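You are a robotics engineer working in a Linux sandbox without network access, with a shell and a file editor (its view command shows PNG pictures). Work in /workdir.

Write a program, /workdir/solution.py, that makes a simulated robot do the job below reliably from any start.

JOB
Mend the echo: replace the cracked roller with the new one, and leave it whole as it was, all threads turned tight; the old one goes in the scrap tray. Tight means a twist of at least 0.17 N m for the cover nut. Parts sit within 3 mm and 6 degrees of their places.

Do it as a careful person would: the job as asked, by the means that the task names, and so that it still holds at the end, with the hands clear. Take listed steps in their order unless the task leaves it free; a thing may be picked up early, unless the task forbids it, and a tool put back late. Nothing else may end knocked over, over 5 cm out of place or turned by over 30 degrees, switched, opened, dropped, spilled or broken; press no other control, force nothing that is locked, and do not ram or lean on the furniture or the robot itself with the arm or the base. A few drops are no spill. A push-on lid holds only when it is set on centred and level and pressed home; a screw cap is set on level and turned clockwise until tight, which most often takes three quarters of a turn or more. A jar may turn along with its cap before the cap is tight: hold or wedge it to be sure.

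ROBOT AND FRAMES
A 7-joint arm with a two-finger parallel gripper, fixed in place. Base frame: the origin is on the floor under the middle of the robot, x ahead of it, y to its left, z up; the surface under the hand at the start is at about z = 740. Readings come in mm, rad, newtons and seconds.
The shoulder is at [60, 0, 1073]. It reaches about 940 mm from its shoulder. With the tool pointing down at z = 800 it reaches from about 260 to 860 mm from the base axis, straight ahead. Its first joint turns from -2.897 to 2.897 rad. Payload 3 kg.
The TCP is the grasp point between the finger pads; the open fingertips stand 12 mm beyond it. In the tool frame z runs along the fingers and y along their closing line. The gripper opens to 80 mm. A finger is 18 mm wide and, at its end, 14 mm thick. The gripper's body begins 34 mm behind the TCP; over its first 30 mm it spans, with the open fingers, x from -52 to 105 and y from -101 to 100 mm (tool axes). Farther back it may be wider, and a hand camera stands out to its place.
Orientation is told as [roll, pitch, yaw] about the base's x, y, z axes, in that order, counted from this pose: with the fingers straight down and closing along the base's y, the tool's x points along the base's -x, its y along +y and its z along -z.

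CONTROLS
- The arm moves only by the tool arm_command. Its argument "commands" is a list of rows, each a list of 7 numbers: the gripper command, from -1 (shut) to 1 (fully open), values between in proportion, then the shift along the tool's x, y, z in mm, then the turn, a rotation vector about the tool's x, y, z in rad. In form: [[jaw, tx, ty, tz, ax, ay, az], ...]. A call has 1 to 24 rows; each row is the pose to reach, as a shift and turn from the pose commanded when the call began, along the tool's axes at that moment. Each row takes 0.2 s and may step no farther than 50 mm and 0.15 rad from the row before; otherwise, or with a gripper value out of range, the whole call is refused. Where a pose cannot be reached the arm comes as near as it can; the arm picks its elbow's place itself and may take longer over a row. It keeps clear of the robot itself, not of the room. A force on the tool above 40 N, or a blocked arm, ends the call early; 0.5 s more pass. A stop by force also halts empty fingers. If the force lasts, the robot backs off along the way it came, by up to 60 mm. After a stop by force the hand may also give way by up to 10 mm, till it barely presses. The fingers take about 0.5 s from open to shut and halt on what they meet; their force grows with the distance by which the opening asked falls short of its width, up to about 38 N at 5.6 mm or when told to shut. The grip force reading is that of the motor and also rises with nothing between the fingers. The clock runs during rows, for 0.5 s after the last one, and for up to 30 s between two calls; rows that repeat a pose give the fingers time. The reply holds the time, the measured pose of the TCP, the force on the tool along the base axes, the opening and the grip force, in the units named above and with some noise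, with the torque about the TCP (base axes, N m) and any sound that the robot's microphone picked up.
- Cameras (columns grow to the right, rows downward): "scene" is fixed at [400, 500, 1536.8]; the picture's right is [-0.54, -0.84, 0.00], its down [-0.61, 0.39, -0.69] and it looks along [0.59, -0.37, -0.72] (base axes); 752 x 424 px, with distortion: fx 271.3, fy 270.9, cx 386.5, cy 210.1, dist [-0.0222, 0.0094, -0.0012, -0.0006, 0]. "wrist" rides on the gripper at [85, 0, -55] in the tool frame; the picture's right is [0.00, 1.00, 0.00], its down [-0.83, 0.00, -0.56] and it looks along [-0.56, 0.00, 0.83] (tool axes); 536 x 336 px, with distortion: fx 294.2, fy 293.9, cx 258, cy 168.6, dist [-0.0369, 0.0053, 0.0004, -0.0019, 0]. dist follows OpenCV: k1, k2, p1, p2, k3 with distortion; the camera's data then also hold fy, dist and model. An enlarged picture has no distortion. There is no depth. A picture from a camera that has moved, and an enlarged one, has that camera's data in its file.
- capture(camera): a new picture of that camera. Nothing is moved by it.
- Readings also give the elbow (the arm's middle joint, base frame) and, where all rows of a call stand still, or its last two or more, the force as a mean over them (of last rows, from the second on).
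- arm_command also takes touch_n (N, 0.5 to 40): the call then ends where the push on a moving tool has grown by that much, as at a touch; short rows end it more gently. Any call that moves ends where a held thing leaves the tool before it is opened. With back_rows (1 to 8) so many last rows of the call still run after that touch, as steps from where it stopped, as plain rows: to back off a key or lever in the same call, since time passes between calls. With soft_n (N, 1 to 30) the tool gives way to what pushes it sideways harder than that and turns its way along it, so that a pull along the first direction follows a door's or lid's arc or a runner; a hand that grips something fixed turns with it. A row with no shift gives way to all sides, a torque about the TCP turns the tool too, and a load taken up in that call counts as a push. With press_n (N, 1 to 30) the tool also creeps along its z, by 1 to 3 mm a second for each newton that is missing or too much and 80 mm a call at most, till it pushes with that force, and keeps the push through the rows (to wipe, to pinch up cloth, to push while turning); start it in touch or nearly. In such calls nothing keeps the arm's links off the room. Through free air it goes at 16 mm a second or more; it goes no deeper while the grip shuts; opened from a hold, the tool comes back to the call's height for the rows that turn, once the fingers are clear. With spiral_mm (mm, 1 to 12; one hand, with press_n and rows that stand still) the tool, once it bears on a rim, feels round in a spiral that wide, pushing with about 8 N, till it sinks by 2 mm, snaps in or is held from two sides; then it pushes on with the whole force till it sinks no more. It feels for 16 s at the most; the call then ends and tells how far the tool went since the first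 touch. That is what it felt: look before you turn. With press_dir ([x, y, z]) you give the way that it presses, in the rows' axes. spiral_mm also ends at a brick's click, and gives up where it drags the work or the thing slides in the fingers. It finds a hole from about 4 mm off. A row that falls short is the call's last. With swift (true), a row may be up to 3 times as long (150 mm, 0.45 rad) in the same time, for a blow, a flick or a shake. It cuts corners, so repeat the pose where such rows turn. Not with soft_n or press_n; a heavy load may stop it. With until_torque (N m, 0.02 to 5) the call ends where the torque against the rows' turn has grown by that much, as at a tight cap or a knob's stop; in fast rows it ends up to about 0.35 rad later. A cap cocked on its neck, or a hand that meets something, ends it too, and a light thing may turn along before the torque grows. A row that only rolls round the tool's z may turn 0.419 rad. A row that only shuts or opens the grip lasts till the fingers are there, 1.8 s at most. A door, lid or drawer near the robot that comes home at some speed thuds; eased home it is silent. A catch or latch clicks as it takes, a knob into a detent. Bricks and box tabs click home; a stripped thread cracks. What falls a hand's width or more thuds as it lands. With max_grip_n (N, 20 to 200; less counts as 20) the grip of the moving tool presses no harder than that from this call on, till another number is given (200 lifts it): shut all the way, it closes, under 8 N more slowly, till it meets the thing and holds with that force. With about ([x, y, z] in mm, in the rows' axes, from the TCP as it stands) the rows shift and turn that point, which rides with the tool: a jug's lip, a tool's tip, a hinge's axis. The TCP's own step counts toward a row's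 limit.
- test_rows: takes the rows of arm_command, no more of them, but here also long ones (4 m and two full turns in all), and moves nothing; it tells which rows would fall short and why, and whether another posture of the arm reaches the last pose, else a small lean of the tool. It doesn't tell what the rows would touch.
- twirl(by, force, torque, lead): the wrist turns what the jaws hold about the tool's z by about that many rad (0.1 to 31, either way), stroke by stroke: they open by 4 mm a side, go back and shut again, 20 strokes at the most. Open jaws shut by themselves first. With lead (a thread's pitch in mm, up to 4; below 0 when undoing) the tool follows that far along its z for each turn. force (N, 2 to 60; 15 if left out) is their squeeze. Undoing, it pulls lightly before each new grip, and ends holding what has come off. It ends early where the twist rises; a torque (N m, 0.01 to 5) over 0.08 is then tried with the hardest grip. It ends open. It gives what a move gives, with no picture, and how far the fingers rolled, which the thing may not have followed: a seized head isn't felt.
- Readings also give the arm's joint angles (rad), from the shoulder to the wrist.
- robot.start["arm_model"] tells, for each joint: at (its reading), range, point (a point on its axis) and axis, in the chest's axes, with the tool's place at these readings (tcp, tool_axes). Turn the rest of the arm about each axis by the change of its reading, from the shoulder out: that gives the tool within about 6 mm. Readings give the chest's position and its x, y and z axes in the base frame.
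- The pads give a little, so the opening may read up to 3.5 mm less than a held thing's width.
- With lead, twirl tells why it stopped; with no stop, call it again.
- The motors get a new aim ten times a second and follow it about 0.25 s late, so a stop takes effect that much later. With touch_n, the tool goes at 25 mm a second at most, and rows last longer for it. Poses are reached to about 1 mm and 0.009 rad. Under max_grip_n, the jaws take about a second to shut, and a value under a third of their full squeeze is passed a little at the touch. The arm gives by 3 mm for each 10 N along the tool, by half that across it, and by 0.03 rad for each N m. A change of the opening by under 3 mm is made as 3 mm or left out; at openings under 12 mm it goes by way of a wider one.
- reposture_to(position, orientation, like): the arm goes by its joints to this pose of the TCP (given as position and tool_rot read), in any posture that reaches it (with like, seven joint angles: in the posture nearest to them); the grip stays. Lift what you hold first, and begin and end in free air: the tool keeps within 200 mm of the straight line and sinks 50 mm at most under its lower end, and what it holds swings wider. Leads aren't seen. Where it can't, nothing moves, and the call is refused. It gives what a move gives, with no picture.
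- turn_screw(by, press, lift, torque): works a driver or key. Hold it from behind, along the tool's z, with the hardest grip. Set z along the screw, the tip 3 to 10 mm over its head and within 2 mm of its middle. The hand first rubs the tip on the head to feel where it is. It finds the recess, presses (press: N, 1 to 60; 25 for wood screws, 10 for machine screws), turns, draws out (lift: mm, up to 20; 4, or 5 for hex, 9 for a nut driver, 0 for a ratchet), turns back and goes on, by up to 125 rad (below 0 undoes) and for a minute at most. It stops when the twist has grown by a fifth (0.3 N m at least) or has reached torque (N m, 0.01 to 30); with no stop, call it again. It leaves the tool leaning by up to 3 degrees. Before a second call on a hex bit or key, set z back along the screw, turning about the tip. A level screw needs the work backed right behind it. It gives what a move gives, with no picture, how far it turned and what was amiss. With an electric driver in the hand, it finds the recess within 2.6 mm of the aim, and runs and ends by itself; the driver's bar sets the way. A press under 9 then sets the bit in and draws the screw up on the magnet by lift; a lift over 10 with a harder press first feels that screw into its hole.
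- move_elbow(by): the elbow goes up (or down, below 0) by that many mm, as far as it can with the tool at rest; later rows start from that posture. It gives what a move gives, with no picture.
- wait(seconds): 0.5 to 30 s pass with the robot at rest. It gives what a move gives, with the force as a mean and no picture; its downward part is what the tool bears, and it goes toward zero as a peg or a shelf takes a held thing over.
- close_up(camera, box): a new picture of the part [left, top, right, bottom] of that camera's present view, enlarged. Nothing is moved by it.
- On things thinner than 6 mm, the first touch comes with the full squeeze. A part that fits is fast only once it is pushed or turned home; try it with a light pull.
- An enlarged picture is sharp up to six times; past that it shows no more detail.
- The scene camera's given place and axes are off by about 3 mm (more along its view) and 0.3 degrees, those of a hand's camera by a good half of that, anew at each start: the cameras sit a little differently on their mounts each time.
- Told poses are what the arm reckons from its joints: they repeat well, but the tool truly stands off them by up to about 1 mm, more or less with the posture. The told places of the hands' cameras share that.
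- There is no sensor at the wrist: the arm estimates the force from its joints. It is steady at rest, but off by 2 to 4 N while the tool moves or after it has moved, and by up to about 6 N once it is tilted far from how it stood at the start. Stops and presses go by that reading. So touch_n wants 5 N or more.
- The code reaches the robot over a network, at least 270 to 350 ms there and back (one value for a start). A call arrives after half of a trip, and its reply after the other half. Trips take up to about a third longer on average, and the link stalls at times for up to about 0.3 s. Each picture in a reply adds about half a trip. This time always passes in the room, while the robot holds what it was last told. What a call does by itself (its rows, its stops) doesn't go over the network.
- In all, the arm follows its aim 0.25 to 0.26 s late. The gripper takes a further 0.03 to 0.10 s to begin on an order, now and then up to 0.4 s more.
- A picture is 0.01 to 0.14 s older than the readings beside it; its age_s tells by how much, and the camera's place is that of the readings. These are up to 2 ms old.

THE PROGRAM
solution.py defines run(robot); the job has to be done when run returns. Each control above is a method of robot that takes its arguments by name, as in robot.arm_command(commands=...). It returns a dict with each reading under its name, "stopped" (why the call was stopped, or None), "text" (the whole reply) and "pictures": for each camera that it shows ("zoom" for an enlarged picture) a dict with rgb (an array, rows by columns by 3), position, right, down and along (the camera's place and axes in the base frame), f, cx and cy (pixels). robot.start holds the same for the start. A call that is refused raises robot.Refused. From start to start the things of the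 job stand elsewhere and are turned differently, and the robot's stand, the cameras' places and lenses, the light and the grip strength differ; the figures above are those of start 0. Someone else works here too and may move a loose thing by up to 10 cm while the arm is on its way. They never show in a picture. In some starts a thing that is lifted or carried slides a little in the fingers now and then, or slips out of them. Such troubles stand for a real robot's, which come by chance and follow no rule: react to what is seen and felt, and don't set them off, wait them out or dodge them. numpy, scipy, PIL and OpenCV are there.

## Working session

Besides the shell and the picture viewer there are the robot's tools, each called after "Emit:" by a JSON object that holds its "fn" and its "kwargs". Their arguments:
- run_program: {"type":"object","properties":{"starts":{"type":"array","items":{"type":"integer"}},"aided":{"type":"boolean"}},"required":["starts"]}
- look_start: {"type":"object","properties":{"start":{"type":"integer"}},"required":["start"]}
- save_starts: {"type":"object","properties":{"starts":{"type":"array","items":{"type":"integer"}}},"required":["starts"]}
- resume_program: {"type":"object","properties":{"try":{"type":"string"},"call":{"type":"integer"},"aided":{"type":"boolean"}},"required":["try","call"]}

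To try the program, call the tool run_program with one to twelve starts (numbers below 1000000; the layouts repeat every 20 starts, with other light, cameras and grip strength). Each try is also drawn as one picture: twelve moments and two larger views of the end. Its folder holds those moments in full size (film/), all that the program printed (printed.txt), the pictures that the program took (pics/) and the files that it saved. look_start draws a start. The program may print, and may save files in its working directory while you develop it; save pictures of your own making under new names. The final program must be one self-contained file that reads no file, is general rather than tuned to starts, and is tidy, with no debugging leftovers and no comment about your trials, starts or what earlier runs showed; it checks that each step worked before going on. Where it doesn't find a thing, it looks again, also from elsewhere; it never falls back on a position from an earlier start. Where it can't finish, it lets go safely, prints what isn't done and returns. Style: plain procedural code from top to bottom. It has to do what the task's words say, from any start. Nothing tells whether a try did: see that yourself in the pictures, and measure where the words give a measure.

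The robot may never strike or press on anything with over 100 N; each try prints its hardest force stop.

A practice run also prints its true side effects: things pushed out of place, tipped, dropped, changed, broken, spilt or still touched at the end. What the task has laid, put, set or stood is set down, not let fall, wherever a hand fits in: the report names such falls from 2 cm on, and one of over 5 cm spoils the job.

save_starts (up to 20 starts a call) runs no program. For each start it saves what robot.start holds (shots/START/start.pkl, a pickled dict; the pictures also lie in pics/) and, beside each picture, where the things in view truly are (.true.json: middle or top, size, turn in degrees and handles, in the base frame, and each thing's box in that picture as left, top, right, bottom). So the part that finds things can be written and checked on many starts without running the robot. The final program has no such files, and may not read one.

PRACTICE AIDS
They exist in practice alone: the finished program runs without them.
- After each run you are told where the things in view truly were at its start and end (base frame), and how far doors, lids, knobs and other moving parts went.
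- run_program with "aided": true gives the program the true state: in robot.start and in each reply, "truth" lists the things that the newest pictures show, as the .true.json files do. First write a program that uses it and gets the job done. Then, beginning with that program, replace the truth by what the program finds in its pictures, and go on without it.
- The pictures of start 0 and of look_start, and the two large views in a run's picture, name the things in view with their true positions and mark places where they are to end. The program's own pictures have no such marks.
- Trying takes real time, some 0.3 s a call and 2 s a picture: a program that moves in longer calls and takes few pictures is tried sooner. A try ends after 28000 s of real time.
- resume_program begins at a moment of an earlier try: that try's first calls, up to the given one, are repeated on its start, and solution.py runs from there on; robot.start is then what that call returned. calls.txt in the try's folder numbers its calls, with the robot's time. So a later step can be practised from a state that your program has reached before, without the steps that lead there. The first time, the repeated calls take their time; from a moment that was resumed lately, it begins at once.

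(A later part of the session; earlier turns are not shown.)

```bash
cd /workdir; cat src/c_parts.py src/d_plan.py
```

```text
# ---------------------------------------------------------------- the table and the loose things

def echo_distance(points, knobs=11.0):
    """Level distance from the echo's body and the knobs on its front; below 0 over it."""
    outside = abs(in_echo_frame(points)[..., :2] + (0, knobs / 2)) - (120, 80 + knobs / 2)
    return np.linalg.norm(np.maximum(outside, 0), axis=-1) + np.minimum(outside.max(-1), 0)


def behind_echo(eye, points):
    crossings = [points + (eye - points) * (z - points[..., 2:]) / (eye[2] - points[..., 2:])
                 for z in (TABLE_Z + 25, DECK_Z)]
    return (echo_distance(points) < 0) | (echo_distance(crossings[0]) < 0) | (echo_distance(crossings[1]) < 0)


def colours_at(view, points):
    """Log colours at a grid of points on the table, and where the view shows them."""
    pixels = project(view, points)
    colours = np.log(sample(cv2.GaussianBlur(view.rgb.astype(np.float32), (0, 0), 1.2), pixels) + 5)
    return colours, shown(view, points, pixels, 4) & ~behind_echo(eye_of(view), points)


def distance_map(mask):
    return cv2.distanceTransform(np.uint8(mask), cv2.DIST_L2, 5) * CELL


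def map_cells(values, points):
    last = len(values) - 1
    cells = np.clip(np.round((points[..., :2] / MAP_HALF + 1) * last / 2).astype(int), 0, last)
    return cells[..., 1], cells[..., 0]


def map_value(values, points):
    return values[map_cells(values, points)]


def map_table(views):
    """Map the table by its colour: the bare room round each spot, and where the hand may meet clutter."""
    grid = square_grid((0, 0), MAP_HALF, CELL, TABLE_Z)
    gap = echo_distance(grid)
    layers = [colours_at(view, grid) for view in views]
    near = np.concatenate([(colours[..., 0] - colours[..., 2])[seen & (gap > 25) & (gap < 130)]
                           for colours, seen in layers])
    counts, bounds = np.histogram(near, np.arange(-0.5, 0.7, 0.01))
    tint = bounds[np.argmax(gaussian_filter1d(counts.astype(float), 2))] + 0.005
    bare = np.zeros(gap.shape, bool)
    clutter = np.float32((reach_of(grid) > 450) & (gap > 30))
    for colours, seen in layers:
        warmth = colours[..., 0] - colours[..., 2] - tint
        plain = seen & (abs(warmth) < 0.07) & (np.linalg.norm(np.gradient(colours[..., 1]), axis=0) < 0.06)
        bare |= plain
        if plain.any():
            light_wood = (colours[..., 0] > np.median(colours[..., 0][plain])) & ~is_red(colours)
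            clutter = np.where(seen & (warmth > 0.3), 0.1 * light_wood, clutter)
    bare = cv2.morphologyEx(np.uint8(bare), cv2.MORPH_OPEN, np.ones((5, 5), np.uint8))
    _, labels, stats, _ = cv2.connectedComponentsWithStats(bare, connectivity=4)
    bare = np.isin(labels, [k for k in np.unique(labels[gap < 60]) if k and stats[k, cv2.CC_STAT_AREA] > 400])
    if not bare.any():
        raise Unfinished('no bare table was found')
    hull = cv2.convexHull(np.argwhere(bare)[:, ::-1].astype(np.int32))
    S.room = distance_map(bare)
    S.on_table = distance_map(cv2.fillConvexPoly(np.zeros(gap.shape, np.uint8), hull, 1) == 0) < 25
    S.clutter = cv2.morphologyEx(np.float32(clutter * ~bare), cv2.MORPH_OPEN, np.ones((9, 9), np.uint8))


def is_red(colours):
    red, green, blue = np.moveaxis(colours, -1, 0)
    return (red - green > 0.42) & (red - green > 1.25 * (green - blue))


def find_tray(view):
    """The red tray's pose and area, and whether the view shows all of it; None if it shows none."""
    grid = square_grid(eye_of(view), 600, 3.0, TABLE_Z + 13)
    colours, seen = colours_at(view, grid)
    red = np.uint8(is_red(colours) & seen & map_value(S.on_table, grid))
    red = cv2.morphologyEx(red, cv2.MORPH_CLOSE, np.ones((5, 5), np.uint8))
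    best = None
    for contour in cv2.findContours(red, cv2.RETR_EXTERNAL, cv2.CHAIN_APPROX_NONE)[0]:
        middle, sides, angle = cv2.minAreaRect(np.float32(grid[contour[:, 0, 1], contour[:, 0, 0], :2]))
        area = 9 * cv2.contourArea(contour)
        if area > 2500 and max(sides) < 140 and (best is None or area > best.area):
            best = SimpleNamespace(pose=np.array([*middle, np.radians(angle)]), area=area,
                                   whole=min(sides) > 92 and area > 0.8 * sides[0] * sides[1])
    return best


# ---------------------------------------------------------------- the parts in pictures

def round_outline(part, middles, axes, eye):
    """The edges of round parts as seen from eye: points, tangents, sides and weights."""
    middles, axis = middles[..., None, :], axes[..., None, :, 2]
    sight = eye - middles
    upper = (sight * axis).sum(-1, keepdims=True) > 0
    axis = np.where(upper, axis, -axis)
    over = (sight * axis).sum(-1, keepdims=True)
    flat = sight - over * axis
    toward = unit(flat)
    aside = np.cross(axis, toward)
    tables = [np.array([(radius, depth, angle, side, 0) for radius, depth, side in rings
                        for angle in np.linspace(0, 2 * np.pi, 48 // len(rings), endpoint=False)]
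                       + [(part.radius, far, angle, 0, 1) for angle in np.linspace(-1.1, 1.1, 12)]
                       + [(part.radius, depth, angle, 0, 2) for angle in (-1.5, 1.5)
                          for depth in np.linspace(near + 2, far - 2, 4)])
              for rings, (near, far) in zip(part.rings, (part.wall, part.height - np.flip(part.wall)))]
    radius, depth, angle, sides, kind = np.split(np.where(upper, *tables), 5, axis=-1)
    points = middles + (part.height / 2 - depth) * axis + radius * (np.cos(angle) * toward + np.sin(angle) * aside)
    tangents = np.where(kind == 2, axis, np.cos(angle) * aside - np.sin(angle) * toward)
    distance = np.linalg.norm(sight, axis=-1, keepdims=True)
    wall = np.clip((np.linalg.norm(flat, axis=-1, keepdims=True) - part.radius) / distance / 0.3, 0, 1)
    face = np.clip((over - part.height / 2) / distance / 0.2, 0, 1)
    weights = np.where(kind > 0, wall, np.where((radius < 0.8 * part.radius) | (np.cos(angle) > 0), face, depth != 1))
    return points, tangents, sides[..., 0], weights[..., 0]


def cover_edges():
    """Points, tangents and sides of the dark end frames and ears, and of the clear hood's long edges."""
    half = [polyline(np.array(corners, float), step, side, z) for corners, step, side, z in (
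        ([(79.5, 13), (79.5, 25), (73.5, 25), (73.5, -25), (79.5, -25), (79.5, -13)], 5.0, -1, 10.0),
        ([(82, -12), (110, -12), (110, 12), (82, 12)], 5.0, -1, 10.0),
        ([(70, 25), (-70, 25)], 14.0, 0, 10.0), ([(70, 25), (-70, 25)], 20.0, 0, -10.0))]
    points, tangents, sides = (np.concatenate(column) for column in zip(*half))
    return np.vstack([points, points * [-1, -1, 1]]), np.vstack([tangents, -tangents]), np.tile(sides, 2)


COVER_EDGES = cover_edges()


def cover_outline(middles, axes, eye):
    points, tangents, sides = COVER_EDGES
    points = middles[..., None, :] + points @ np.swapaxes(axes, -1, -2)
    tangents = np.broadcast_to(tangents @ np.swapaxes(axes, -1, -2), points.shape)
    up = axes[..., None, :, 2]
    facing = ((eye - points) * np.cross(tangents, up)).sum(-1) > 0
    return points - 3.0 * (facing & (sides != 0))[..., None] * up, tangents, sides, np.ones(points.shape[:-1])


def part_outline(part, middles, axes, view):
    if part is COVER:
        return cover_outline(middles, axes, eye_of(view))
    return round_outline(part, middles, axes, eye_of(view))


def pixels_per_mm(view, points):
    return view.focal[0] / np.median(np.linalg.norm(points - eye_of(view), axis=-1))


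def pose_scores(views, part, middles, axes, grain):
    """How well the best two views confirm each of many poses of a part, from 0 to 1; grain is the error allowed."""
    scores = np.zeros((len(views), len(middles)))
    for view, row in zip(views, scores):
        slopes = gradient(view.grey, max(0.9, 0.6 * grain * pixels_per_mm(view, middles)))
        for first in range(0, len(middles), 2000):
            some = slice(first, first + 2000)
            row[some] = edge_support(view, slopes, part_outline(part, middles[some], axes[some], view))
    return np.sort(scores, axis=0)[-2:].mean(0)


def nudged(middles, axes, steps):
    return middles + steps[..., :3], Rotation.from_rotvec(steps[..., 3:]).as_matrix() @ axes


def fit_pose(views, part, middle, axes, freedom, grain):
    """The score, middle and axes of the pose that fits the views best.

    Each row of freedom is a shift and a turn by which the part may be off the given pose, either way.
    """
    random = np.random.default_rng(0)
    freedom = np.array(freedom, float)
    count = 250 * len(freedom) ** 2
    best = np.zeros((1, len(freedom)))
    for spread, coarseness in ((1.0, 0.8), (0.3, 0.4), (0.15, 0.1), (0.06, 0.0)):
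        tries = random.choice(best, count) + spread * random.uniform(-1, 1, (count, len(freedom)))
        tries = np.vstack([best, np.clip(tries, -1, 1)])
        scores = pose_scores(views, part, *nudged(middle, axes, tries @ freedom), grain + coarseness)
        best = tries[np.argsort(0.04 * np.linalg.norm(tries, axis=-1) - scores)[:round(100 * spread)]]
        best = np.vstack([best, np.zeros(len(freedom))])

    def outline_of(numbers, view):
        return part_outline(part, *nudged(middle, axes, numbers @ freedom), view)

    scale = pixels_per_mm(views[0], middle)
    numbers = fit_edges(views, outline_of, best[0], np.full(len(freedom), 0.1),
                        (max(2, round(0.6 * scale)), max(2, round(0.35 * scale))))[0]
    return (scores.max(), *nudged(middle, axes, numbers @ freedom))


def freedom_of(shifts=(), turns=()):
    return [[*shift, 0, 0, 0] for shift in shifts] + [[0, 0, 0, *turn] for turn in turns]


# ---------------------------------------------------------------- what stands on the table

def seated_axes():
    """The axes of a fitted part. The cover's x points the way in which the hand faces while it holds it."""
    return turn_z(S.echo[2] + S.cover_side)


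def new_item(name, part, place, spot=None, worn=False):
    """A part of the job, as fitted. place is where on the echo it belongs, spot where on the deck it waits."""
    return SimpleNamespace(name=name, part=part, place=place, spot=spot, worn=worn, lost=False, fast=True,
                           middle=on_echo(place, part.seat), axes=seated_axes(), strokes=THREAD_STROKES)


def surface_of(part, step):
    """Points on a part in its own frame."""
    if part is COVER:
        return np.vstack([block((-80, 80), (-25, 25), (10, 10), step), block((-110, 110), (-12, 12), (10, 10), step),
                          block((-80, 80), (-25, -25), (-10, 8), step), block((-80, 80), (25, 25), (-10, 8), step)])
    radius, angle, z = block((0, part.radius / step), (0, 2 * np.pi * part.radius / step),
                             (-part.height / 2 / step, part.height / 2 / step), 1.0).T * step
    skin = (radius == radius.max()) | (abs(z) == z.max())
    return np.stack([radius * np.cos(angle / part.radius), radius * np.sin(angle / part.radius), z], -1)[skin]


ECHO_POINTS = np.vstack([block((x - dx, x + dx), (y - dy, y + dy), (z, z), 1.3) for x, y, dx, dy, z in FIXTURES]
                        + [polyline(np.array(TAPE_LOOP, float), 1.0, 0, 812.0)[0]])
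TRAY_POINTS = block((-49, 49), (-49, 49), (TABLE_Z, TABLE_Z), 1.3)
TRAY_POINTS[:, 2] += np.where(abs(TRAY_POINTS[:, :2]).max(-1) > 45, 26, 4)


def height_map(but=None):
    """The height of the table and of the known things on it, leaving out one part."""
    points = np.vstack([placed(ECHO_POINTS, S.echo), placed(TRAY_POINTS, S.tray)]
                       + [item.middle + surface_of(item.part, 1.3) @ item.axes.T for item in S.items
                          if item is not but and item is not S.held and not item.lost])
    ground = np.full((1001, 1001), TABLE_Z, np.float32)
    np.maximum.at(ground, map_cells(ground, points), points[:, 2])
    return ground


def widened(ground, margin):
    size = 2 * round(margin / 2) + 1
    return cv2.dilate(ground, cv2.getStructuringElement(cv2.MORPH_ELLIPSE, (size, size)))


def map_strangers():
    """The height to allow for whatever else stands on the table; the leaflets rise away from their feet."""
    strange = cv2.resize(np.uint8(S.room == 0), (1001, 1001)) & (widened(height_map(), 14) == TABLE_Z)
    rise = cv2.resize(np.minimum(3 * distance_map(S.clutter > 0.5), 120), (1001, 1001))
    S.strangers = TABLE_Z + 52 * cv2.morphologyEx(strange, cv2.MORPH_OPEN, np.ones((7, 7), np.uint8)) + rise


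def headroom(ground, origins, offsets):
    """How far the lowest of some points is over the ground, for each of many origins."""
    points = origins[..., None, :] + offsets
    return (points[..., 2] - map_value(ground, points)).min(-1)


# ---------------------------------------------------------------- room for the hand

HAND_BODY = block((-52, 105), (-101, 101), (-34, -34), 8.0)
HAND_BULK = block((-52, 105), (-101, 101), (-34, -34), 25.0)


def finger_points(opening):
    finger = np.vstack([block((-9, 9), (0, thickness), (z, z), 4.0)
                        for z, thickness in ((12, 14), (0, 16), (-12, 20), (-24, 24))]) + (0, opening / 2, 0)
    return np.vstack([finger, finger * (1, -1, 1)])


def wrist_turn(yaw, point):
    """A tool yaw counted from the arm's direction, within the last joint's range."""
    return wrap(yaw - azimuth(np.asarray(point).T) - 0.785) + 0.785


def posture_cost(tcps, yaw, pitch):
    """How awkward a pose is for the arm: stretched, with a straight wrist or near the last joint's stop."""
    x, _, z = tool_axes(yaw, pitch).T
    outward = unit(at_height(tcps - at_height(SHOULDER, 0.0), 0.0))
    for _ in range(3):
        side = unit(outward - (outward @ z)[:, None] * z)
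        span = tcps - 207 * z - 88 * side - at_height(SHOULDER, SHOULDER_Z)
        length = np.linalg.norm(span, axis=-1, keepdims=True)
        level = unit(at_height(span, 0.0))
        slope = np.arcsin(span[:, 2:] / length) - np.arccos(np.clip((length ** 2 + 47500) / (786 * length), -1, 1))
        outward = np.cos(slope + 0.21) * level + np.sin(slope + 0.21) * UP
    bend = np.arccos(outward @ z)
    turn = wrap(np.arctan2(np.cross(side, x) @ z, -side @ x) - 0.785) + 0.785
    return (100 * (length[:, 0] > 705) + 30 * np.maximum(0, 0.3 - bend) + 1.5 * abs(turn - 0.4)
            + 100 * (np.maximum(abs(turn - 0.785), abs(wrist_turn(yaw, tcps) - 0.785)) > 2.45))


def clearance_maps(item):
    """The ground at three margins without a part, for the fingers, and with it, for the hand's body."""
    ground = height_map(but=item)
    return [widened(ground, margin) for margin in (2, 5, 10)] + [widened(height_map(), 7)]


def hand_cost(maps, tcps, yaw, pitch, opening):
    """How bad it is to have the hand at each of these places; 100 or more rules it out."""
    axes = tool_axes(yaw, pitch)
    body_room = headroom(maps[3], tcps, HAND_BODY @ axes.T)
    cost = 100 * (body_room < 2) + 0.7 * np.maximum(0, 14 - body_room) + posture_cost(tcps, yaw, pitch)
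    for ground, penalty in zip(maps, (100, 12, 3)):
        cost += penalty * (headroom(ground, tcps, finger_points(opening) @ axes.T) < 1)
    return cost + 60 * map_value(S.clutter, tcps[:, None] + HAND_BULK @ axes.T).mean(-1)


def levelling_pitch(part, axes_in_tool):
    """The tool's pitch at which a held part stands upright. A roller does so on either face."""
    x, _, z = axes_in_tool[:, 2]
    pitch = np.arctan2(x, -z)
    return wrap(2 * pitch - 0.4) / 2 + 0.2 if part is ROLLER else pitch


def closing_lines(item):
    """The tool's yaws at which a part can be gripped as it lies, each with the width that the fingers meet."""
    part, axis = item.part, item.axes[:, 2]
    if part is COVER:
        return [(yaw_of(item.axes), part.width)]
    if abs(axis[2]) > 0.97:
        return [(yaw, part.width) for yaw in S.echo[2] + np.arange(0, 2 * np.pi, np.pi / 24)]
    along = np.arctan2(axis[1], axis[0])
    across = [(along + turn, part.height) for turn in (-np.pi / 2, np.pi / 2)] * int(abs(axis[2]) < 0.3)
    return [(along + turn, part.width) for turn in (0, np.pi)] + across


def choose_grasp(item):
    """The best way to take a part as it lies, so that it can be set down upright: TCP, yaw, pitch and width."""
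    part, maps, options = item.part, clearance_maps(item), []
    flat = abs(item.axes[2, 2]) > 0.9
    grip = part.grip if flat else 3.0
    lifts = grip + np.array([0.0, 1.5, 3.0, 4.5, 6.0])
    tcps = item.middle + lifts[:, None] * UP
    for yaw, width in closing_lines(item):
        for pitch in (0.0, 0.2, -0.2, 0.32, -0.32, -0.42, 0.45, 0.6, 0.75):
            level = levelling_pitch(part, tool_axes(yaw, pitch).T @ item.axes) * (not item.worn)
            left = abs(level - np.clip(level, *LEAN_RANGE)) if width == part.width else np.pi / 2
            costs = (hand_cost(maps, tcps, yaw, pitch, width + 10) + 3 * (lifts - grip)
                     + 12 * abs(pitch) + 20 * (abs(level) > 0.1) + 35 * left * (not item.worn))
            options.append((costs.min(), np.argmin(costs), yaw, pitch, width))
    cost, index, yaw, pitch, width = min(options)
    print('  grasp', item.name, round(cost, 1), lifts[index], round(wrist_turn(yaw, item.middle), 2), pitch, width)
    return tcps[index], yaw, pitch, width


def resting_tcps(spots, floor, yaw, pitch):
    """The TCPs at which the held part stands on a floor with its middle over the spots."""
    axes = tool_axes(yaw, pitch)
    lowest = (surface_of(S.held.part, 3.0) @ (axes @ S.held_axes).T)[:, 2].min()
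    return at_height(spots, floor - lowest) - axes @ S.held_middle


def choose_place(spots, floor, spot_costs):
    """The best of some spots to stand the held part on, as upright as can be: cost, TCP, yaw and pitch."""
    item, maps, options = S.held, clearance_maps(S.held), []
    level, yaws = levelling_pitch(item.part, S.held_axes), S.tray[2] + np.arange(0, 2 * np.pi, np.pi / 12)
    grips = at_height(spots, floor + item.part.height / 2 + item.part.grip)
    taking = np.array([hand_cost(maps, grips, yaw, 0.0, item.part.width + 10) for yaw in yaws]) * (not item.worn)
    if item.part is not COVER:
        taking[:] = taking.min(0)
    for pitch in np.unique(np.clip(level, *np.multiply(LEAN_RANGE, [[1.0], [0.9], [0.75], [0.3]]).T)):
        for yaw, taking_costs in zip(yaws, taking):
            axes, tcps = tool_axes(yaw, pitch), resting_tcps(spots, floor, yaw, pitch)
            hover = np.clip(1.5 + floor - tcps[0, 2] - (finger_points(0) @ axes[2]).min(), 0, 6)
            tcps += hover * UP
            outline = (S.held_middle + surface_of(item.part, 12.0) @ S.held_axes.T) @ axes.T
            costs = (np.maximum(hand_cost(maps, tcps, yaw, pitch, S.opening + 10), taking_costs)
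                     + spot_costs(tcps[:, None] + outline) + 100 * (headroom(maps[2], tcps, outline) < -3) + hover)
            costs += 3 * abs(wrist_turn(yaw, tcps) - wrist_turn(S.angles[2], S.position))
            options.append((costs.min() + 40 * abs(level - pitch), costs.min(), *tcps[np.argmin(costs)], yaw, pitch))
    _, cost, *tcp, yaw, pitch = min(options)
    print('  place', item.name, round(cost, 1), np.array(tcp), round(wrist_turn(yaw, tcp), 2), round(pitch, 2), round(level, 2))
    return cost, np.array(tcp), yaw, pitch


def table_place():
    """Where and how the hand best stands the held part on the bare table."""
    spots = square_grid(S.position, 400, 16.0, TABLE_Z).reshape(-1, 3)
    spots = spots[(map_value(S.room, spots) > S.held.part.radius + 6) & (reach_of(spots) > 320)]

    others = [item.middle for item in S.items if item is not S.held and item.middle[2] < TABLE_Z + 20]

    def spot_costs(outlines):
        room = map_value(S.room, outlines).min(-1)
        crowding = sum(np.maximum(0, 120 - np.linalg.norm(outlines - other, axis=-1).min(-1)) for other in others)
        return (100 * (room < 2) + 0.5 * np.maximum(0, 40 - room) + 0.12 * crowding
                + 0.05 * np.linalg.norm(outlines.mean(1) - S.position, axis=-1))

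    return choose_place(spots, TABLE_Z, spot_costs)


def tray_place():
    """Where and how the hand best stands the held part in the tray."""
    spots = placed(square_grid((0, 0), 18, 6.0, 0.0).reshape(-1, 3), S.tray)
    return choose_place(spots, TABLE_Z + 4, lambda _: 0.2 * np.linalg.norm(spots[:, :2] - S.tray[:2], axis=-1))
```

```bash
cd /workdir; cat src/e_motion.py src/f_find.py
```

```text
# ---------------------------------------------------------------- the arm

def read(reply):
    S.reply, S.opening = reply, reply['gripper_width']
    S.position, S.angles = np.array(reply['position'], float), np.array(reply['tool_rot'], float)
    S.axes = euler_axes(S.angles) @ FINGERS_DOWN


def jaw_for(opening):
    return float(np.clip(opening / 40 - 1, -1, 1))


def note_hold(item, width):
    S.held, S.held_width = item, width
    S.held_middle, S.held_axes = (item.middle - S.position) @ S.axes * [1, 0, 1], S.axes.T @ item.axes


def note_release():
    item, S.held = S.held, None
    item.middle, item.axes = S.position + S.axes @ S.held_middle, S.axes @ S.held_axes
    return item


def send(rows, **options):
    """Run rows and tell whether they ran to their end. Raises Setback if the held part is gone."""
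    read(S.robot.arm_command(commands=np.array(rows, float).tolist(), **options))
    S.jaw, S.stopped = rows[-1][0], S.reply['stopped'] or ''
    S.heard += S.reply.get('heard') or ''
    if S.held is not None and (S.opening < S.held_width - 4 or 'left the tool' in S.stopped):
        item = note_release()
        item.lost = True
        raise Setback(f'the {item.name} slipped out of the fingers')
    return not S.stopped and 'out of reach' not in S.reply['text']


def set_grip(opening, **options):
    return send([[jaw_for(opening), 0, 0, 0, 0, 0, 0]], **options)


def line_to(target, yaw, pitch, step):
    """Poses from the present one to a target, turning the way that the wrist allows; yaw None keeps the turn."""
    start, end = np.r_[S.position, S.angles], np.r_[target, S.angles]
    if yaw is not None:
        turn = wrist_turn(yaw, target) - wrist_turn(start[5], start) + wrap(azimuth(target) - azimuth(start))
        end[3:] = 0.0, pitch, start[5] + turn
    count = max(np.linalg.norm((end - start)[:3]) / step, np.linalg.norm((end - start)[3:]) / 0.13)
    return np.linspace(start, end, int(count) + 2)


def follow(poses, opening=None, **options):
    """Go through poses, each a position and three angles. Tells whether the hand got to the last."""
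    jaw = S.jaw if opening is None else jaw_for(opening)
    for some in np.array_split(poses, (len(poses) + 21) // 22):
        turns = Rotation.from_matrix(S.axes.T @ euler_axes(some[:, 3:]) @ FINGERS_DOWN).as_rotvec()
        if not send([[jaw, *(pose[:3] - S.position) @ S.axes, *turn] for pose, turn in zip(some, turns)], **options):
            return False
    return True


def move(target, yaw=None, pitch=0.0, opening=None, step=40.0, **options):
    return follow(line_to(target, yaw, pitch, step)[1:], opening, **options)


def rise(z, **options):
    return move(at_height(S.position, z), **options)


def travel(target, yaw, pitch=0.0, opening=None):
    """Take the empty hand up, over and down to a pose."""
    z = max(TRAVEL_Z + 70 * max(abs(pitch), abs(S.angles[1])), target[2])
    return ((S.position[2] > z - 25 or rise(z))
            and move(at_height(target, z), yaw, pitch, opening)
            and (target[2] > z - 0.5 or move(target, yaw, pitch)))


def carry(target, yaw, pitch):
    """Bring the held part over a target, slowly and low over whatever lies on the way."""
    poses = line_to(at_height(target, S.position[2]), yaw, pitch, 16.0)
    ground = widened(np.maximum(height_map(), S.strangers), 8)
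    slack = (0, 0, 10 if S.held.part is COVER else 0)
    load = np.vstack([S.held_middle + slack + surface_of(S.held.part, 6.0) @ S.held_axes.T,
                      finger_points(S.opening), HAND_BODY])
    needed = np.array([11 - headroom(ground, at_height(pose, 0.0), load @ (euler_axes(pose[3:]) @ FINGERS_DOWN).T)
                       for pose in poses])
    needed[[0, -1]] = np.maximum(needed[[0, -1]], (S.position[2], target[2]))
    index = np.arange(len(poses))
    poses[:, 2] = (needed - 18 * np.maximum(abs(index[:, None] - index) - 1, 0)).max(1)
    print('  carry', S.held.name, poses[:, 2].round().astype(int))
    if not follow(np.vstack([line_to(poses[0, :3], None, 0.0, 16.0)[1:], poses])):
        raise Setback(f'the hand was stopped on its way with the {S.held.name}')


def look():
    return view_of(S.robot.capture(camera='wrist')['pictures']['wrist'])


def look_closely(point, zoom):
    """An enlarged picture round a point."""
    known = S.first_view
    middle = project(known, known.position + known.axes @ S.axes.T @ (point - S.position))
    size = np.array(known.grey.shape[::-1])
    corner = np.clip(middle - size / zoom / 2, 0, size - size / zoom)
    box = [int(value) for value in (*corner, *(corner + size / zoom))]
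    return view_of(S.robot.close_up(camera='wrist', box=box)['pictures']['zoom'])


def look_at(point, yaw, height, closely=False, opening=80.0):
    """Bring the camera's axis onto a point, with the TCP so much higher, and take a picture."""
    travel(point + height * UP - (0.675 * height - 48) * heading(yaw), yaw, 0.0, opening)
    return look_closely(point, (height + 55) / 52) if closely else look()


def view_yaws(point):
    """Tool yaws for looking at a point from four sides, those first from which the echo does not hide it."""
    return sorted(azimuth(point) + np.array([0.8, -0.7, 2.3, -1.6]),
                  key=lambda yaw: behind_echo(point + 300 * UP - 200 * heading(yaw), at_height(point, TABLE_Z)))


# ---------------------------------------------------------------- finding the echo, the tray and the new roller

def survey(angle, reach=490.0):
    travel(at_height(SHOULDER + reach * heading(angle)[:2], 1070.0), angle, 0.33, 80.0)
    return look()


def find_echo(scene):
    """Find the echo, measure it and the hand camera's mounting, and return the views from high up."""
    hint = azimuth(deck_candidates([scene, S.first_view], 1)[0])
    for middle in (hint, azimuth(S.position), hint + 1.0, hint - 1.0):
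        views = [survey(middle + side) for side in (-0.4, 0.0, 0.4)]
        pose, share = find_deck(views)
        if share > 0.6:
            break
    else:
        raise Unfinished('the echo was not found')
    S.echo = face_front(views, pose)
    S.cover_side = min((0.0, np.pi), key=lambda side: abs(wrist_turn(S.echo[2] + side, S.echo) - 0.6))
    for yaw, z, back in ((S.echo[2] + np.pi / 2, 980, 50), (azimuth(pose) + 2.35, 910, 50),
                         (azimuth(pose) + 0.8, 910, 40), (azimuth(pose) - 0.8, 910, 50)):
        travel(at_height(pose, z) - back * heading(yaw), yaw)
        views.append(look())
    share = calibrate(views)
    print('calibrated', S.echo, S.mount, share)
    if share < 0.55:
        raise Unfinished('the echo could not be measured')
    return views[:4]


def check_echo(view):
    """Measure the echo anew in a view from nearby."""
    pose, share, found = fit_edges([view], deck_outline, S.echo, (2, 2, 0.02), (8, 4, 2))
    print('  echo', (pose - S.echo) * [1, 1, 57.3], round(share, 2), found)
    if share < 0.4:
        pose, share = find_deck([view])
        pose[2] = S.echo[2] + wrap(2 * (pose[2] - S.echo[2])) / 2
    if share > 0.4:
        S.echo = pose


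def map_room(views):
    """Map the table and find the tray. Returns the middle of the new roller."""
    for more in ((), ((0.8, 490), (-0.8, 490)), ((-0.4, 380), (0.4, 380), (0.4, 600), (-0.4, 600))):
        views = views + [survey(azimuth(S.echo) + side, reach) for side, reach in more]
        map_table(views)
        trays = [tray for tray in map(find_tray, views) if tray]
        middles = square_grid(S.echo, 600, 2.5, TABLE_Z + ROLLER.height / 2).reshape(-1, 3)
        middles = middles[map_value(S.on_table, middles) & (map_value(S.room, middles) < 1)
                          & (echo_distance(middles) > 10)]
        upright = np.broadcast_to(np.eye(3), (len(middles), 3, 3))
        scores = np.max([pose_scores([view], ROLLER, middles, upright, 1.9) for view in views], axis=0)
        print('roller', scores.max(), middles[np.argmax(scores)])
        if trays and scores.max() > 0.6:
            S.tray = max(trays, key=lambda tray: (tray.whole, tray.area)).pose
            return middles[np.argmax(scores)]
    raise Unfinished('the new roller or the scrap tray was not found')


def check_tray():
    """Measure the tray anew from above."""
    for yaw in view_yaws(at_height(S.tray, TABLE_Z)):
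        tray = find_tray(look_at(at_height(S.tray, TABLE_Z), yaw, 200))
        print('  tray', tray, S.tray)
        if tray:
            S.tray = tray.pose
            if tray.whole:
                return
    raise Setback('the scrap tray was not seen')


# ---------------------------------------------------------------- finding a part

def resting_poses(item, around, half, step):
    """Middles and axes of the ways in which a part can lie within half (mm) of a point."""
    part, ground = item.part, height_map(but=item)
    if part is COVER:
        yaws = yaw_of(item.axes) + np.arange(-half, half + 1, step) / 110
        choices = [euler_axes([(0, pitch, yaw) for pitch in np.linspace(-0.6, 0.6, 13)]) for yaw in yaws]
    else:
        ground = -widened(-ground, 4)
        tilts = [(0, 1), (np.pi / 2, 6)] if part is ROLLER else [(0, 1), (np.pi, 1), (np.pi / 2, 12)]
        choices = [euler_axes([(0, tilt, 2 * np.pi * k / max(count, 12 * (count == 6)))])
                   for tilt, count in tilts + [(0.82, 10)] * (part is NUT) for k in range(count)]
    spots, skin = square_grid(around, half, step, 0.0).reshape(-1, 3), surface_of(part, part.radius / 2)
    middles, axes = [], []
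    for tips in choices:
        heights = np.array([-headroom(ground, spots, skin @ tip.T) for tip in tips])
        middles.append(spots + heights.min(0)[:, None] * UP)
        axes.append(tips[heights.argmin(0)])
    for z in np.linspace(part.seat, part.tip, 4)[:3]:
        if np.linalg.norm(on_echo(item.place, z)[:2] - around[:2]) < 1.4 * half:
            middles.append([on_echo(item.place, z)])
            axes.append([seated_axes()])
    return np.vstack(middles), np.vstack(axes)


def likeliest(views, item, around, half, step, count):
    """The resting poses that the views confirm best, as scores, middles and axes, all well apart."""
    middles, axes = resting_poses(item, around, half, step)
    scores = pose_scores(views, item.part, middles, axes, 0.6 * step)
    scores *= 1 - 0.002 * np.minimum(np.linalg.norm((middles - item.middle)[:, :2], axis=-1), 120)
    for other in S.items:
        if other is not item and not other.lost and COVER not in (other.part, item.part):
            scores[np.linalg.norm(middles - other.middle, axis=-1) < 11] = 0
    poses = []
    for _ in range(count):
        best = np.argmax(scores)
        poses.append((scores[best], middles[best], axes[best]))
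        alike = (axes[:, :, 2] @ axes[best, :, 2] > 0.8) | (half > 30)
        scores[alike & (np.linalg.norm(middles - middles[best], axis=-1) < min(20, half / 2))] = 0
    return poses


def sliding(part, axes, reach):
    """The freedom of a part that keeps its height and its tilt."""
    turn = 0.05 if part is COVER else 0.3 * (abs(axes[2, 2]) < 0.97)
    return freedom_of(reach * np.eye(3)[:2], [turn * UP] if turn else [])


def is_other_roller(views, item, middle, axes):
    """Whether a roller is plainly not the one sought: the old one is brown where the new one is black."""
    points = middle + 0.85 * surface_of(ROLLER, 2.0)[None] @ axes.T
    colours = np.log(np.hstack([sample(view.rgb, project(view, points)) for view in views]) + 5.0)
    redness = np.median(colours[..., 0] - colours[..., 1])
    print('  worn', round(redness, 2))
    return redness < 0.22 if item.worn else redness > 0.42


def locate(item):
    """Look at a part closely from two sides and note how it lies. Tells whether it is there."""
    part, point = item.part, item.middle
    height = max(TRAVEL_Z - point[2], 150 if part is COVER else 75)
    views = [look_at(point, yaw, height, part is not COVER) for yaw in view_yaws(point)[:2]]
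    guesses = [(0.0, point, item.axes)] + likeliest(views, item, point, 16, 2.0, 3)
    fits = []
    for rank, (_, middle, axes) in enumerate(guesses):
        score, *pose = fit_pose(views, part, middle, axes, sliding(part, axes, 3), 0.7)
        fits.append((score + 0.05 * (rank == 0 and not item.lost), *pose))
    for _, middle, axes in sorted(fits, key=lambda fit: -fit[0])[:2]:
        turns = axes.T * [[0.4], [0.1], [0.04]] if part is COVER else 0.5 * axes.T[:2]
        score, *pose = fit_pose(views, part, middle, axes, freedom_of(5 * np.eye(3), turns), 0.7)
        fits.append((score - 0.07, *pose))
    score, middle, axes = max(fits, key=lambda fit: fit[0])
    print('  locate', item.name, np.array([fit[0] for fit in fits]), middle, middle - point, 'tilt', round(np.degrees(np.arccos(np.clip(axes[2, 2], -1, 1)))))
    if score < part.score or (part is ROLLER and is_other_roller(views, item, middle, axes)):
        return False
    item.middle, item.axes, item.lost = middle, axes, False
    return True


def search(item):
    """Look for a part round where it was last, and then farther off."""
    last, axes, item.lost = item.middle, item.axes, True
    for offset in [np.zeros(3)] + [200 * heading(azimuth(last) + k * np.pi / 3) for k in (3, 2, 4, 1, 5, 0)]:
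        around = at_height(last + offset, map_value(widened(height_map(), 30), last + offset).clip(0, DECK_Z))
        if not (map_value(S.on_table, around) and 300 < reach_of(around) < 820):
            continue
        views = [look_at(around, yaw, 170) for yaw in view_yaws(around)]
        if echo_distance(around) < 0:
            check_echo(views[0])
        item.middle, item.axes = last, axes
        guesses = likeliest(views, item, around, 120, 4.0 if item.part is COVER else 3.0, 5)
        print('  search', item.name, around, *[f"| {g[0]:.2f} {g[1].round()} {g[2][2, 2]:.1f}" for g in guesses])
        for score, item.middle, item.axes in guesses:
            if score > 0.6 * item.part.score and locate(item):
                return
    raise Unfinished(f'the {item.name} was not found')


def find(item):
    if item.lost or not locate(item):
        search(item)


def inspect_held():
    """Measure how the held part sits between the fingers."""
    part, (x, y, z) = S.held.part, S.axes.T
    middle, axes = S.position + S.axes @ S.held_middle, S.axes @ S.held_axes
    if part is COVER:
        view, freedom = look(), freedom_of([y, 12 * x, 20 * z], [0.15 * y])
    else:
        view, freedom = look_closely(middle, 3), freedom_of([y, 7 * x, 7 * z], [0.3 * y])
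    score, seen_middle, seen_axes = fit_pose([view], part, middle, axes, freedom, 0.4)
    step = np.r_[(seen_middle - middle) @ S.axes, Rotation.from_matrix(seen_axes @ axes.T).as_rotvec() @ S.axes]
    step[1] = 0.0
    sight = np.r_[unit((middle - eye_of(view)) @ S.axes), 0, 0, 0]
    across = step - (step @ sight) * sight
    print('  held', S.held.name, round(score, 2), step, 'along', round(step @ sight, 1), 'across', across[[0, 2]])
    if score > (0.2 if part is COVER else 0.4):
        has_slid = np.linalg.norm(across * [1, 1, 1, 20, 20, 20]) > 1.5 or abs(step @ sight) > 3.5
        S.held_middle, S.held_axes = nudged(S.held_middle, S.held_axes, step if has_slid else across / 2)
```

```bash
cd /workdir; cat src/g_job.py; cat dev/hook.py 2>/dev/null | head -120; ls dev
```

```text
# ---------------------------------------------------------------- where a part is

def on_pin(item):
    """Whether a part sits on its stud or spindle, at whatever height."""
    turned = item.part is COVER and abs(np.sin(yaw_of(item.axes) - S.echo[2])) > 0.04
    return (np.linalg.norm(in_echo_frame(item.middle)[:2] - item.place) < 3.5 and not turned
            and item.middle[2] < item.part.tip and abs(item.axes[2, 2]) > 0.97)


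def is_fitted(item):
    return item.fast and on_pin(item) and abs(item.middle[2] - item.part.seat) < 3


def is_aside(item):
    """Whether a part waits on its spot on the deck or lies on the table."""
    if item.spot and np.linalg.norm(in_echo_frame(item.middle)[:2] - item.spot) < 8:
        return item.axes[2, 2] > 0.97
    return echo_distance(item.middle + surface_of(item.part, 6.0) @ item.axes.T, knobs=0).min() > -3


def is_scrapped(item):
    check_tray()
    inside = (item.middle - at_height(S.tray, TABLE_Z)) @ turn_z(S.tray[2])
    return abs(inside[:2]).max() < 42 and inside[2] < 24


# ---------------------------------------------------------------- taking and setting down

def lower_round(tcp, yaw, pitch):
    """Bring the open fingers down round a part."""
    move(tcp + 20 * UP, yaw, pitch, touch_n=10)
    move(tcp, yaw, pitch, touch_n=8)
    if np.linalg.norm(S.position - tcp) > 4:
        raise Setback('the fingers met something on their way down')


def aim_at(item, yaw, height, opening):
    """Take a last look from over a part and note its exact place."""
    part = item.part
    view = look_at(item.middle, yaw, height, part is not COVER, opening)
    score, middle, axes = fit_pose([view], part, item.middle, item.axes, sliding(part, item.axes, 4), 0.5)
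    print('  aim', item.name, round(score, 2), middle - item.middle)
    if on_pin(item):
        check_echo(view if part is COVER else look())
        item.middle = on_echo(item.place, item.middle[2])
    elif score < 0.6 * part.score:
        raise Setback(f'the {item.name} is not where it was')
    else:
        item.middle, item.axes = middle, axes


def align_held():
    """The pads have turned the held part till its sides lie along them."""
    if S.held_width == S.held.part.width:
        up = unit(S.held_axes[:, 2] * [1, 0, 1])
        S.held_axes = np.stack([np.cross((0, 1, 0), up), (0, 1, 0), up], -1)


def grasp(item):
    tcp, yaw, pitch, width = choose_grasp(item)
    grip, old_yaw = tcp - item.middle, yaw_of(item.axes)
    aim_at(item, yaw, 160 if pitch else 130 if item.part is COVER else 72, width + 10)
    yaw += wrap(yaw_of(item.axes) - old_yaw)
    tcp = item.middle + grip
    if pitch:
        travel(tcp + 60 * UP, yaw, pitch)
    else:
        move(tcp + 60 * UP, yaw)
    lower_round(tcp, yaw, pitch)
    send([[jaw, 0, 0, 0, 0, 0, 0] for jaw in (jaw_for(width - 2), -1)], max_grip_n=item.part.squeeze)
    if abs(S.opening - width) > 3:
        raise Setback(f'the fingers missed the {item.name}')
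    note_hold(item, width)
    align_held()
    rise(S.position[2] + 15, step=6)


def let_go():
    note_release()
    set_grip(S.opening + 10)
    rise(max(TRAVEL_Z, S.position[2] + 40))


def set_down(tcp, yaw, pitch):
    """Lower the held part till it stands, and let go."""
    item = S.held
    carry(tcp + 10 * UP, yaw, pitch)
    if move(tcp + 7 * UP, yaw, pitch, touch_n=7):
        move(tcp - 6 * UP, yaw, pitch, step=1.5, touch_n=6)
    print('  set down', item.name, S.position - tcp)
    floor = tcp[2] + (S.axes @ S.held_middle)[2]
    let_go()
    item.middle[2] = floor


def level_pitch():
    """The tool's pitch at which the held part is upright, or None if it is held too askew for that."""
    pitch = levelling_pitch(S.held.part, S.held_axes)
    if abs(pitch) > 0.15 or S.held_width != S.held.part.width:
        return None
    return pitch if abs(pitch) > 0.03 else 0.0


def set_aside():
    """Stand the held part on its spot on the deck, or on the table, as upright as the hand can."""
    item, pitch = S.held, level_pitch()
    if item.spot and pitch is not None:
        yaw = S.echo[2] + np.pi / 2
        return set_down(resting_tcps(on_echo(item.spot, 0.0), DECK_Z, yaw, pitch), yaw, pitch)
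    cost, *pose = table_place()
    if cost >= 100:
        raise Unfinished(f'there is no room on the table for the {item.name}')
    return set_down(*pose)


def scrap():
    set_down(*tray_place()[1:])


# ---------------------------------------------------------------- the nuts

def nut_tcp(item):
    return on_echo(item.place, NUT.seat + 5 * (1 - min(item.strokes / THREAD_STROKES, 1)) + NUT.grip)


def first_yaw(item, sense):
    """The tool's yaw at which a stroke begins; sense 1 tightens."""
    return azimuth(on_echo(item.place, 0.0)) + 0.3 + sense * np.pi / 2


def stroke(sense, sink=0.0, **options):
    """Shut the fingers on a nut and turn it half a turn."""
    turns = [[-1, 0, 0, sink, 0, 0, sense * np.pi * k / 8] for k in (1, 2, 3, 4, 5, 6, 7, 8, 8)]
    shutting = [[jaw_for(NUT.width - 2), 0, 0, 0, 0, 0, 0], [-1, 0, 0, sink, 0, 0, 0]]
    done = send(shutting + turns, max_grip_n=NUT.squeeze, **options)
    if done and abs(S.opening - NUT.width) > 3:
        raise Setback('the fingers missed the cover nut')
    return done


def swing_back(item, sense):
    """Let go of the nut and turn back to the start of a stroke."""
    jaw, tcp, yaw = jaw_for(NUT.width + 9), nut_tcp(item), first_yaw(item, sense)
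    turn = wrist_turn(S.angles[2], tcp) - wrist_turn(yaw, tcp)
    send([[jaw, 0, 0, 0, 0, 0, angle] for angle in np.linspace(0, turn, int(abs(turn) / 0.4) + 2)])
    move(tcp, yaw)


def unscrew(item):
    """Turn a nut till a light pull lifts it off its stud."""
    yaw = first_yaw(item, -1)
    aim_at(item, yaw, 72, NUT.width + 10)
    lower_round(nut_tcp(item), yaw, 0.0)
    for _ in range(2 * THREAD_STROKES):
        if stroke(-1):
            item.strokes = max(item.strokes - 1, 0)
            item.middle = nut_tcp(item) - NUT.grip * UP
            if item.strokes == 0:
                note_hold(item, NUT.width)
                if rise(S.position[2] + 5, touch_n=7):
                    return
                S.held = None
        swing_back(item, -1)
    raise Setback('the cover nut does not come off')


def tighten(item):
    """Run a nut down its thread, and on till its twist has stopped the hand three times."""
    stops = 0
    for _ in range(3 * THREAD_STROKES):
        start = S.angles[2]
        if item.strokes < THREAD_STROKES:
            item.strokes += stroke(1, sink=1.0 * (item.strokes < 2))
        elif not stroke(1, until_torque=0.22):
            stops += 'torque' in S.stopped and abs(wrap(start - S.angles[2])) < 1.4
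            print('  stop', stops, wrap(start - S.angles[2]))
        swing_back(item, 1)
        if stops == 3:
            return
    raise Setback('the cover nut does not get tight')


# ---------------------------------------------------------------- fitting a part

def fitting_yaw(item):
    if item.part is COVER:
        return yaw_of(seated_axes())
    return first_yaw(item, 1) if item.part is NUT else S.echo[2] + np.pi / 2


def tcp_over_pin(item, z, pitch):
    return on_echo(item.place, z) - tool_axes(fitting_yaw(item), pitch) @ S.held_middle


def slide_on(item, pitch):
    """Lower the held part over its pin, feeling for it where needed. Tells whether it went all the way."""
    part, yaw = item.part, fitting_yaw(item)
    end = tcp_over_pin(item, part.seat + 5 * (part is NUT), pitch)
    for z in (part.tip + 7, part.tip + 3):
        move(tcp_over_pin(item, z, pitch), yaw, pitch, touch_n=8)
    S.heard = ''
    print('  over', item.name, S.position - tcp_over_pin(item, part.tip + 3, pitch), pitch)
    if move(end + 4 * UP, yaw, pitch, touch_n=6):
        move(end - 4 * UP, yaw, pitch, step=1.5, touch_n=6)
    print('  touch', S.position - end)
    if S.position[2] > end[2] + 2 or part is CAP:
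        send([[-1, 0, 0, 0, 0, 0, 0]] * 4, press_n=12 if part is CAP else 8, spiral_mm=4,
             press_dir=(-UP @ S.axes).tolist())
        print('  spiral', S.position - end)
    return S.position[2] < end[2] + 2.5 and (part is not CAP or 'snap' in S.heard)


def fit():
    """Put the held part in its place on the echo; one that is held askew is first stood on the table."""
    item = S.held
    for _ in range(3):
        pitch = level_pitch()
        if pitch is None:
            break
        carry(tcp_over_pin(item, item.part.tip + 10, pitch), fitting_yaw(item), pitch)
        if item.part is not COVER:
            check_echo(look())
        inspect_held()
        pitch = level_pitch()
        if pitch is not None and slide_on(item, pitch):
            if item.part is NUT:
                note_release()
                tighten(item)
                rise(TRAVEL_Z)
            else:
                let_go()
            item.middle, item.axes, item.fast = on_echo(item.place, item.part.seat), seated_axes(), True
            return
    set_aside()


# ---------------------------------------------------------------- the job

def back_off():
    """Get the hand clear after a setback, standing down what it still holds."""
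    if S.held is not None:
        set_aside()
    else:
        set_grip(min(S.opening + 10, 80))
        rise(max(TRAVEL_Z, S.position[2]))


def bring(item, is_done, put):
    """Take a part and put it somewhere, over and over, till it is seen to be there."""
    troubled = False
    for _ in range(16):
        try:
            if troubled:
                troubled = False
                back_off()
            find(item)
            if is_done(item):
                return
            item.fast = False
            if item.part is NUT and on_pin(item):
                unscrew(item)
            else:
                grasp(item)
            put()
        except (Setback, S.robot.Refused) as reason:
            print(f'Trying again: {reason}')
            troubled = True
    raise Unfinished(f'the {item.name} could not be put in its place')


def mend():
    views = find_echo(view_of(S.robot.start['pictures']['scene'], on_hand=False))
    new_middle = map_room(views)
    nuts = [new_item('cover nut', NUT, stud, spot) for stud, spot in zip(STUDS, NUT_SPOTS)]
    cover = new_item('head cover', COVER, COVER_MIDDLE)
    cap = new_item('roller cap', CAP, SPINDLE, CAP_SPOT)
    old = new_item('cracked roller', ROLLER, SPINDLE, worn=True)
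    new = new_item('new roller', ROLLER, SPINDLE)
    new.middle = new_middle
    S.items = [*nuts, cover, cap, old, new]
    map_strangers()
    for item in (*nuts, cover, cap):
        bring(item, is_aside, set_aside)
    bring(old, is_scrapped, scrap)
    for item in (new, cap, cover, *nuts):
        bring(item, is_fitted, fit)
    bring(old, is_scrapped, scrap)


def run(robot):
    S.robot, S.held, S.mount, S.heard = robot, None, np.zeros(6), ''
    read(robot.start)
    S.jaw, S.first_view = jaw_for(S.opening), view_of(robot.start['pictures']['wrist'])
    try:
        mend()
        print('The new roller is in, the echo is closed and the cracked roller is in the scrap tray.')
    except Unfinished as reason:
        print(f'Not done: {reason}')
    back_off()
    rise(1000.0)


# ======== development hook ========
import pickle as _pickle, builtins as _b, sys as _sys, traceback as _tb
np.set_printoptions(precision=2, suppress=True, linewidth=200)
_LOG, _TXT = [], []
_DROP = 0.0
_RNG = np.random.default_rng()
def print(*a):
    _TXT.append(f"[{len(_LOG)} t={S.reply['time']}] " + ' '.join(str(x) for x in a))
class _Spy:
    def __init__(self, robot): self._r = robot; self.start = robot.start; self.Refused = robot.Refused
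    def __getattr__(self, name):
        def call(**kw):
            f = _sys._getframe(1); stack = []
            while f and f.f_code.co_name != 'run': stack.append(f.f_code.co_name); f = f.f_back
            if name == 'arm_command' and 'carry' in stack and len(kw['commands']) > 3 and _RNG.random() < _DROP:
                rows = kw['commands']; k = int(_RNG.integers(0, len(rows) - 1)); j = jaw_for(S.opening + 9)
                kw = dict(kw, commands=rows[:k] + [[j] + q[1:] for q in rows[k:k + 2]] + [[j] + rows[k + 1][1:]] * 2 + [[-1] + rows[k + 1][1:]] * 6)
                kw['commands'] = kw['commands'][:24]
                print('   INJECT', S.held.name, k, len(rows))
                r = self._r.arm_command(**kw)
                if r['gripper_width'] > S.held_width - 4: r = self._r.arm_command(commands=[[-1, 0, 0, 0, 0, 0, 0]])
            else:
                r = getattr(self._r, name)(**kw)
            e = dict(name=name, kw=kw, reply=dict(r), stack=stack[::-1])
            if name in ('capture', 'close_up'):
                e['state'] = dict(position=S.position, axes=S.axes, opening=S.opening, mount=np.array(S.mount), echo=getattr(S, 'echo', None),
                    held=getattr(S.held, 'name', None), held_middle=getattr(S, 'held_middle', None), tray=getattr(S, 'tray', None), held_axes=getattr(S, 'held_axes', None),
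                    items=[dict(vars(i), part=None, middle=np.array(i.middle)) for i in getattr(S, 'items', [])])
            _LOG.append(e)
            if r.get('stopped') and 'as much as was asked' not in str(r['stopped']) or r.get('heard') or 'out of reach' in r.get('text', ''):
                print('   !!', '>'.join(stack[::-1][1:]), str(r.get('stopped'))[:110], r.get('heard'), r.get('position'), 'REACH' * ('out of reach' in r['text']))
            return r
        return call
_run = run
def run(robot):
    try:
        _run(_Spy(robot))
    except Exception:
        _TXT.append(_tb.format_exc())
    open('log.txt', 'w').write('\n'.join(_TXT) + '\n')
    _pickle.dump(dict(log=_LOG, start=robot.start), open('log.pkl', 'wb'))
    _b.print(_TXT[-1][-300:] if _TXT else '')
b2.py
b3.py
base.py
build.sh
bundle.py
calls.py
core.py
core_v1.py
drops.py
held.py
hook.py
inhand.pkl
lg.sh
lib.py
mont.py
show1.py
sub.py
t1.py
t10.py
t11.py
t12.py
t13.py
t14.py
t15.py
t16.py
t2.py
t3.py
t4.py
t5.py
t6.py
t7.py
t8.py
t9.py
vis.py
```

```bash
cd /workdir; cat dev/lib.py dev/sub.py dev/lg.sh dev/drops.py dev/t16.py; ls runs | tail -30; nproc; free -g
```

```text
import sys,pickle,time,json,glob,numpy as np
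exec(open('/workdir/dev/core.py').read())
sys.path.insert(0,'/workdir/dev'); from vis import grid as tile
np.set_printoptions(precision=2,suppress=True,linewidth=220)
def load(run): return pickle.load(open(f'/workdir/runs/{run}/log.pkl','rb'))['log']
def restore(e):
    s=e['state']; S.position,S.axes,S.opening,S.mount,S.echo=s['position'],s['axes'],s['opening'],s['mount'],s['echo']
    S.held_middle,S.held_axes=s.get('held_middle'),s['held_axes']
    return view_of(next(iter(e['reply']['pictures'].values())))
def pics(log,*names):
    return [(i,e) for i,e in enumerate(log) if 'state' in e and all(n in e['stack'] for n in names)]
def draw(view,outline,k=1,im=None,col=(0,255,0)):
    if im is None: im=cv2.resize((255*(view.rgb/255.)**.7).astype(np.uint8),None,fx=k,fy=k,interpolation=cv2.INTER_CUBIC if k>1 else cv2.INTER_AREA)
    if outline is not None:
        for p,w in zip(project(view,outline[0]),outline[3]):
            if w>0 and abs(p).max()<5000: cv2.circle(im,tuple(((p+.5)*k).astype(int)),1,col,-1)
    return im
def label(im,t): cv2.putText(im,str(t),(3,14),0,0.5,(255,255,0),1); return im
def save(L,cols,f='/workdir/pics/a.png'): cv2.imwrite(f,tile(L,cols)[:,:,::-1])
def truth(e,name): return [t for t in e['reply'].get('truth',[]) if name in t['name']]
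def sub(f,a,b):
    f='/workdir/'+f
    s=open(f).read(); assert s.count(a)==1,(f,a,s.count(a)); open(f,'w').write(s.replace(a,b))
#!/bin/sh
# lg.sh RUN from count
grep -vE "  echo|  worn|  tray|  over|  stop |stroke>send stopped in row .: the torque" runs/$1/log.txt | sed 's/stopped in row [0-9]*: //; s/the force on the tool changed by as much as was asked.*None/TOUCH/; s/; the commanded pose is now the measured one//; s/>follow>send//; s/^\[\([0-9]*\) t=[0-9.]*\] */\1 /; s/  */ /g' | awk -v a=$2 '$1>=a' | head -$3 | cut -c1-${4:-170}
exec(open('/workdir/dev/lib.py').read())
# outcome of every drop: first locate zoom pictures in which the truth lists the part
L=[]
for run in sys.argv[1:]:
    log=load(run); last=None
    idx=[i for i,e in enumerate(log) if 'search' in e['stack'] and not any('search' in log[k]['stack'] for k in range(max(0,i-1),i))]
    for i0 in idx:
        e=next(e for e in log[i0:] if 'state' in e); items=e['state']['items']
        lost=[it for it in items if it['lost']]
        if not lost: continue
        it=lost[0]; S.echo=e['state']['echo']
        T=[]
        for k in range(i0,min(i0+14,len(log))):
            T+=[t for t in log[k]['reply'].get('truth',[]) if t['name']==it['name'] and 'centre' in t and all(np.linalg.norm(o['middle']-t['centre'])>6 for o in items if o is not it)]
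        if not T: print(run,i0,it['name'],'from',in_echo_frame(it['middle']).round(),'NOT IN VIEW'); continue
        t=T[-1]; c=np.array(t['centre'],float)
        print(run[4:],i0,it['name'],'from',in_echo_frame(it['middle']).round(),'to',in_echo_frame(c).round(),'tilt',t['tilt'])
        best=None
        for k in range(i0,min(i0+45,len(log))):
            if log[k]['name']=='close_up' or (log[k]['name']=='capture'):
                v=restore(log[k]); p=project(v,c)
                if 60<p[0]<476 and 50<p[1]<286 and any(np.linalg.norm(np.array(u.get('centre',(0,0,0)))-c)<3 for u in log[k]['reply'].get('truth',[])):
                    s=pixels_per_mm(v,c)
                    if best is None or s>best[0]+0.1: best=s,v,p
        if best and t['tilt']>5:
            s,v,p=best; h=int((130 if 'head' in it['name'] else 30)*s); im=np.pad(draw(v,None),((h,h),(h,h),(0,0)))[int(p[1]):int(p[1])+2*h,int(p[0]):int(p[0])+2*h]
            L.append(label(cv2.resize(im,(260,260),interpolation=cv2.INTER_CUBIC),f"{run[9:]} {i0} t{t['tilt']}"))
save(L,6)
exec(open('/workdir/dev/lib.py').read())
L=[]
for run in sys.argv[1:]:
    log=load(run); P=pics(log,'find_echo')[:3]
    views=[]
    for i,e in P:
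        s=e['state']; S.position,S.axes,S.opening,S.mount=s['position'],s['axes'],s['opening'],np.zeros(6); views.append(view_of(e['reply']['pictures']['wrist']))
    print(run,np.array(deck_candidates(views))); pose,share=find_deck(views); print(pose,share)
    L+=[draw(v,deck_outline(pose)) for v in views]
save(L,3)
016_start39
017_start40
017_start41
017_start42
017_start44
017_start45
017_start46
017_start47
017_start48
017_start49
017_start50
017_start51
017_start52
018_start40
018_start42
019_start23
019_start44
019_start46
019_start47
019_start49
019_start50
019_start51
020_start37
020_start40
020_start41
020_start42
020_start45
020_start48
020_start50
020_start52
2
               total        used        free      shared  buff/cache   available
Mem:               3           0           3           0           0           3
Swap:              0           0           0
```

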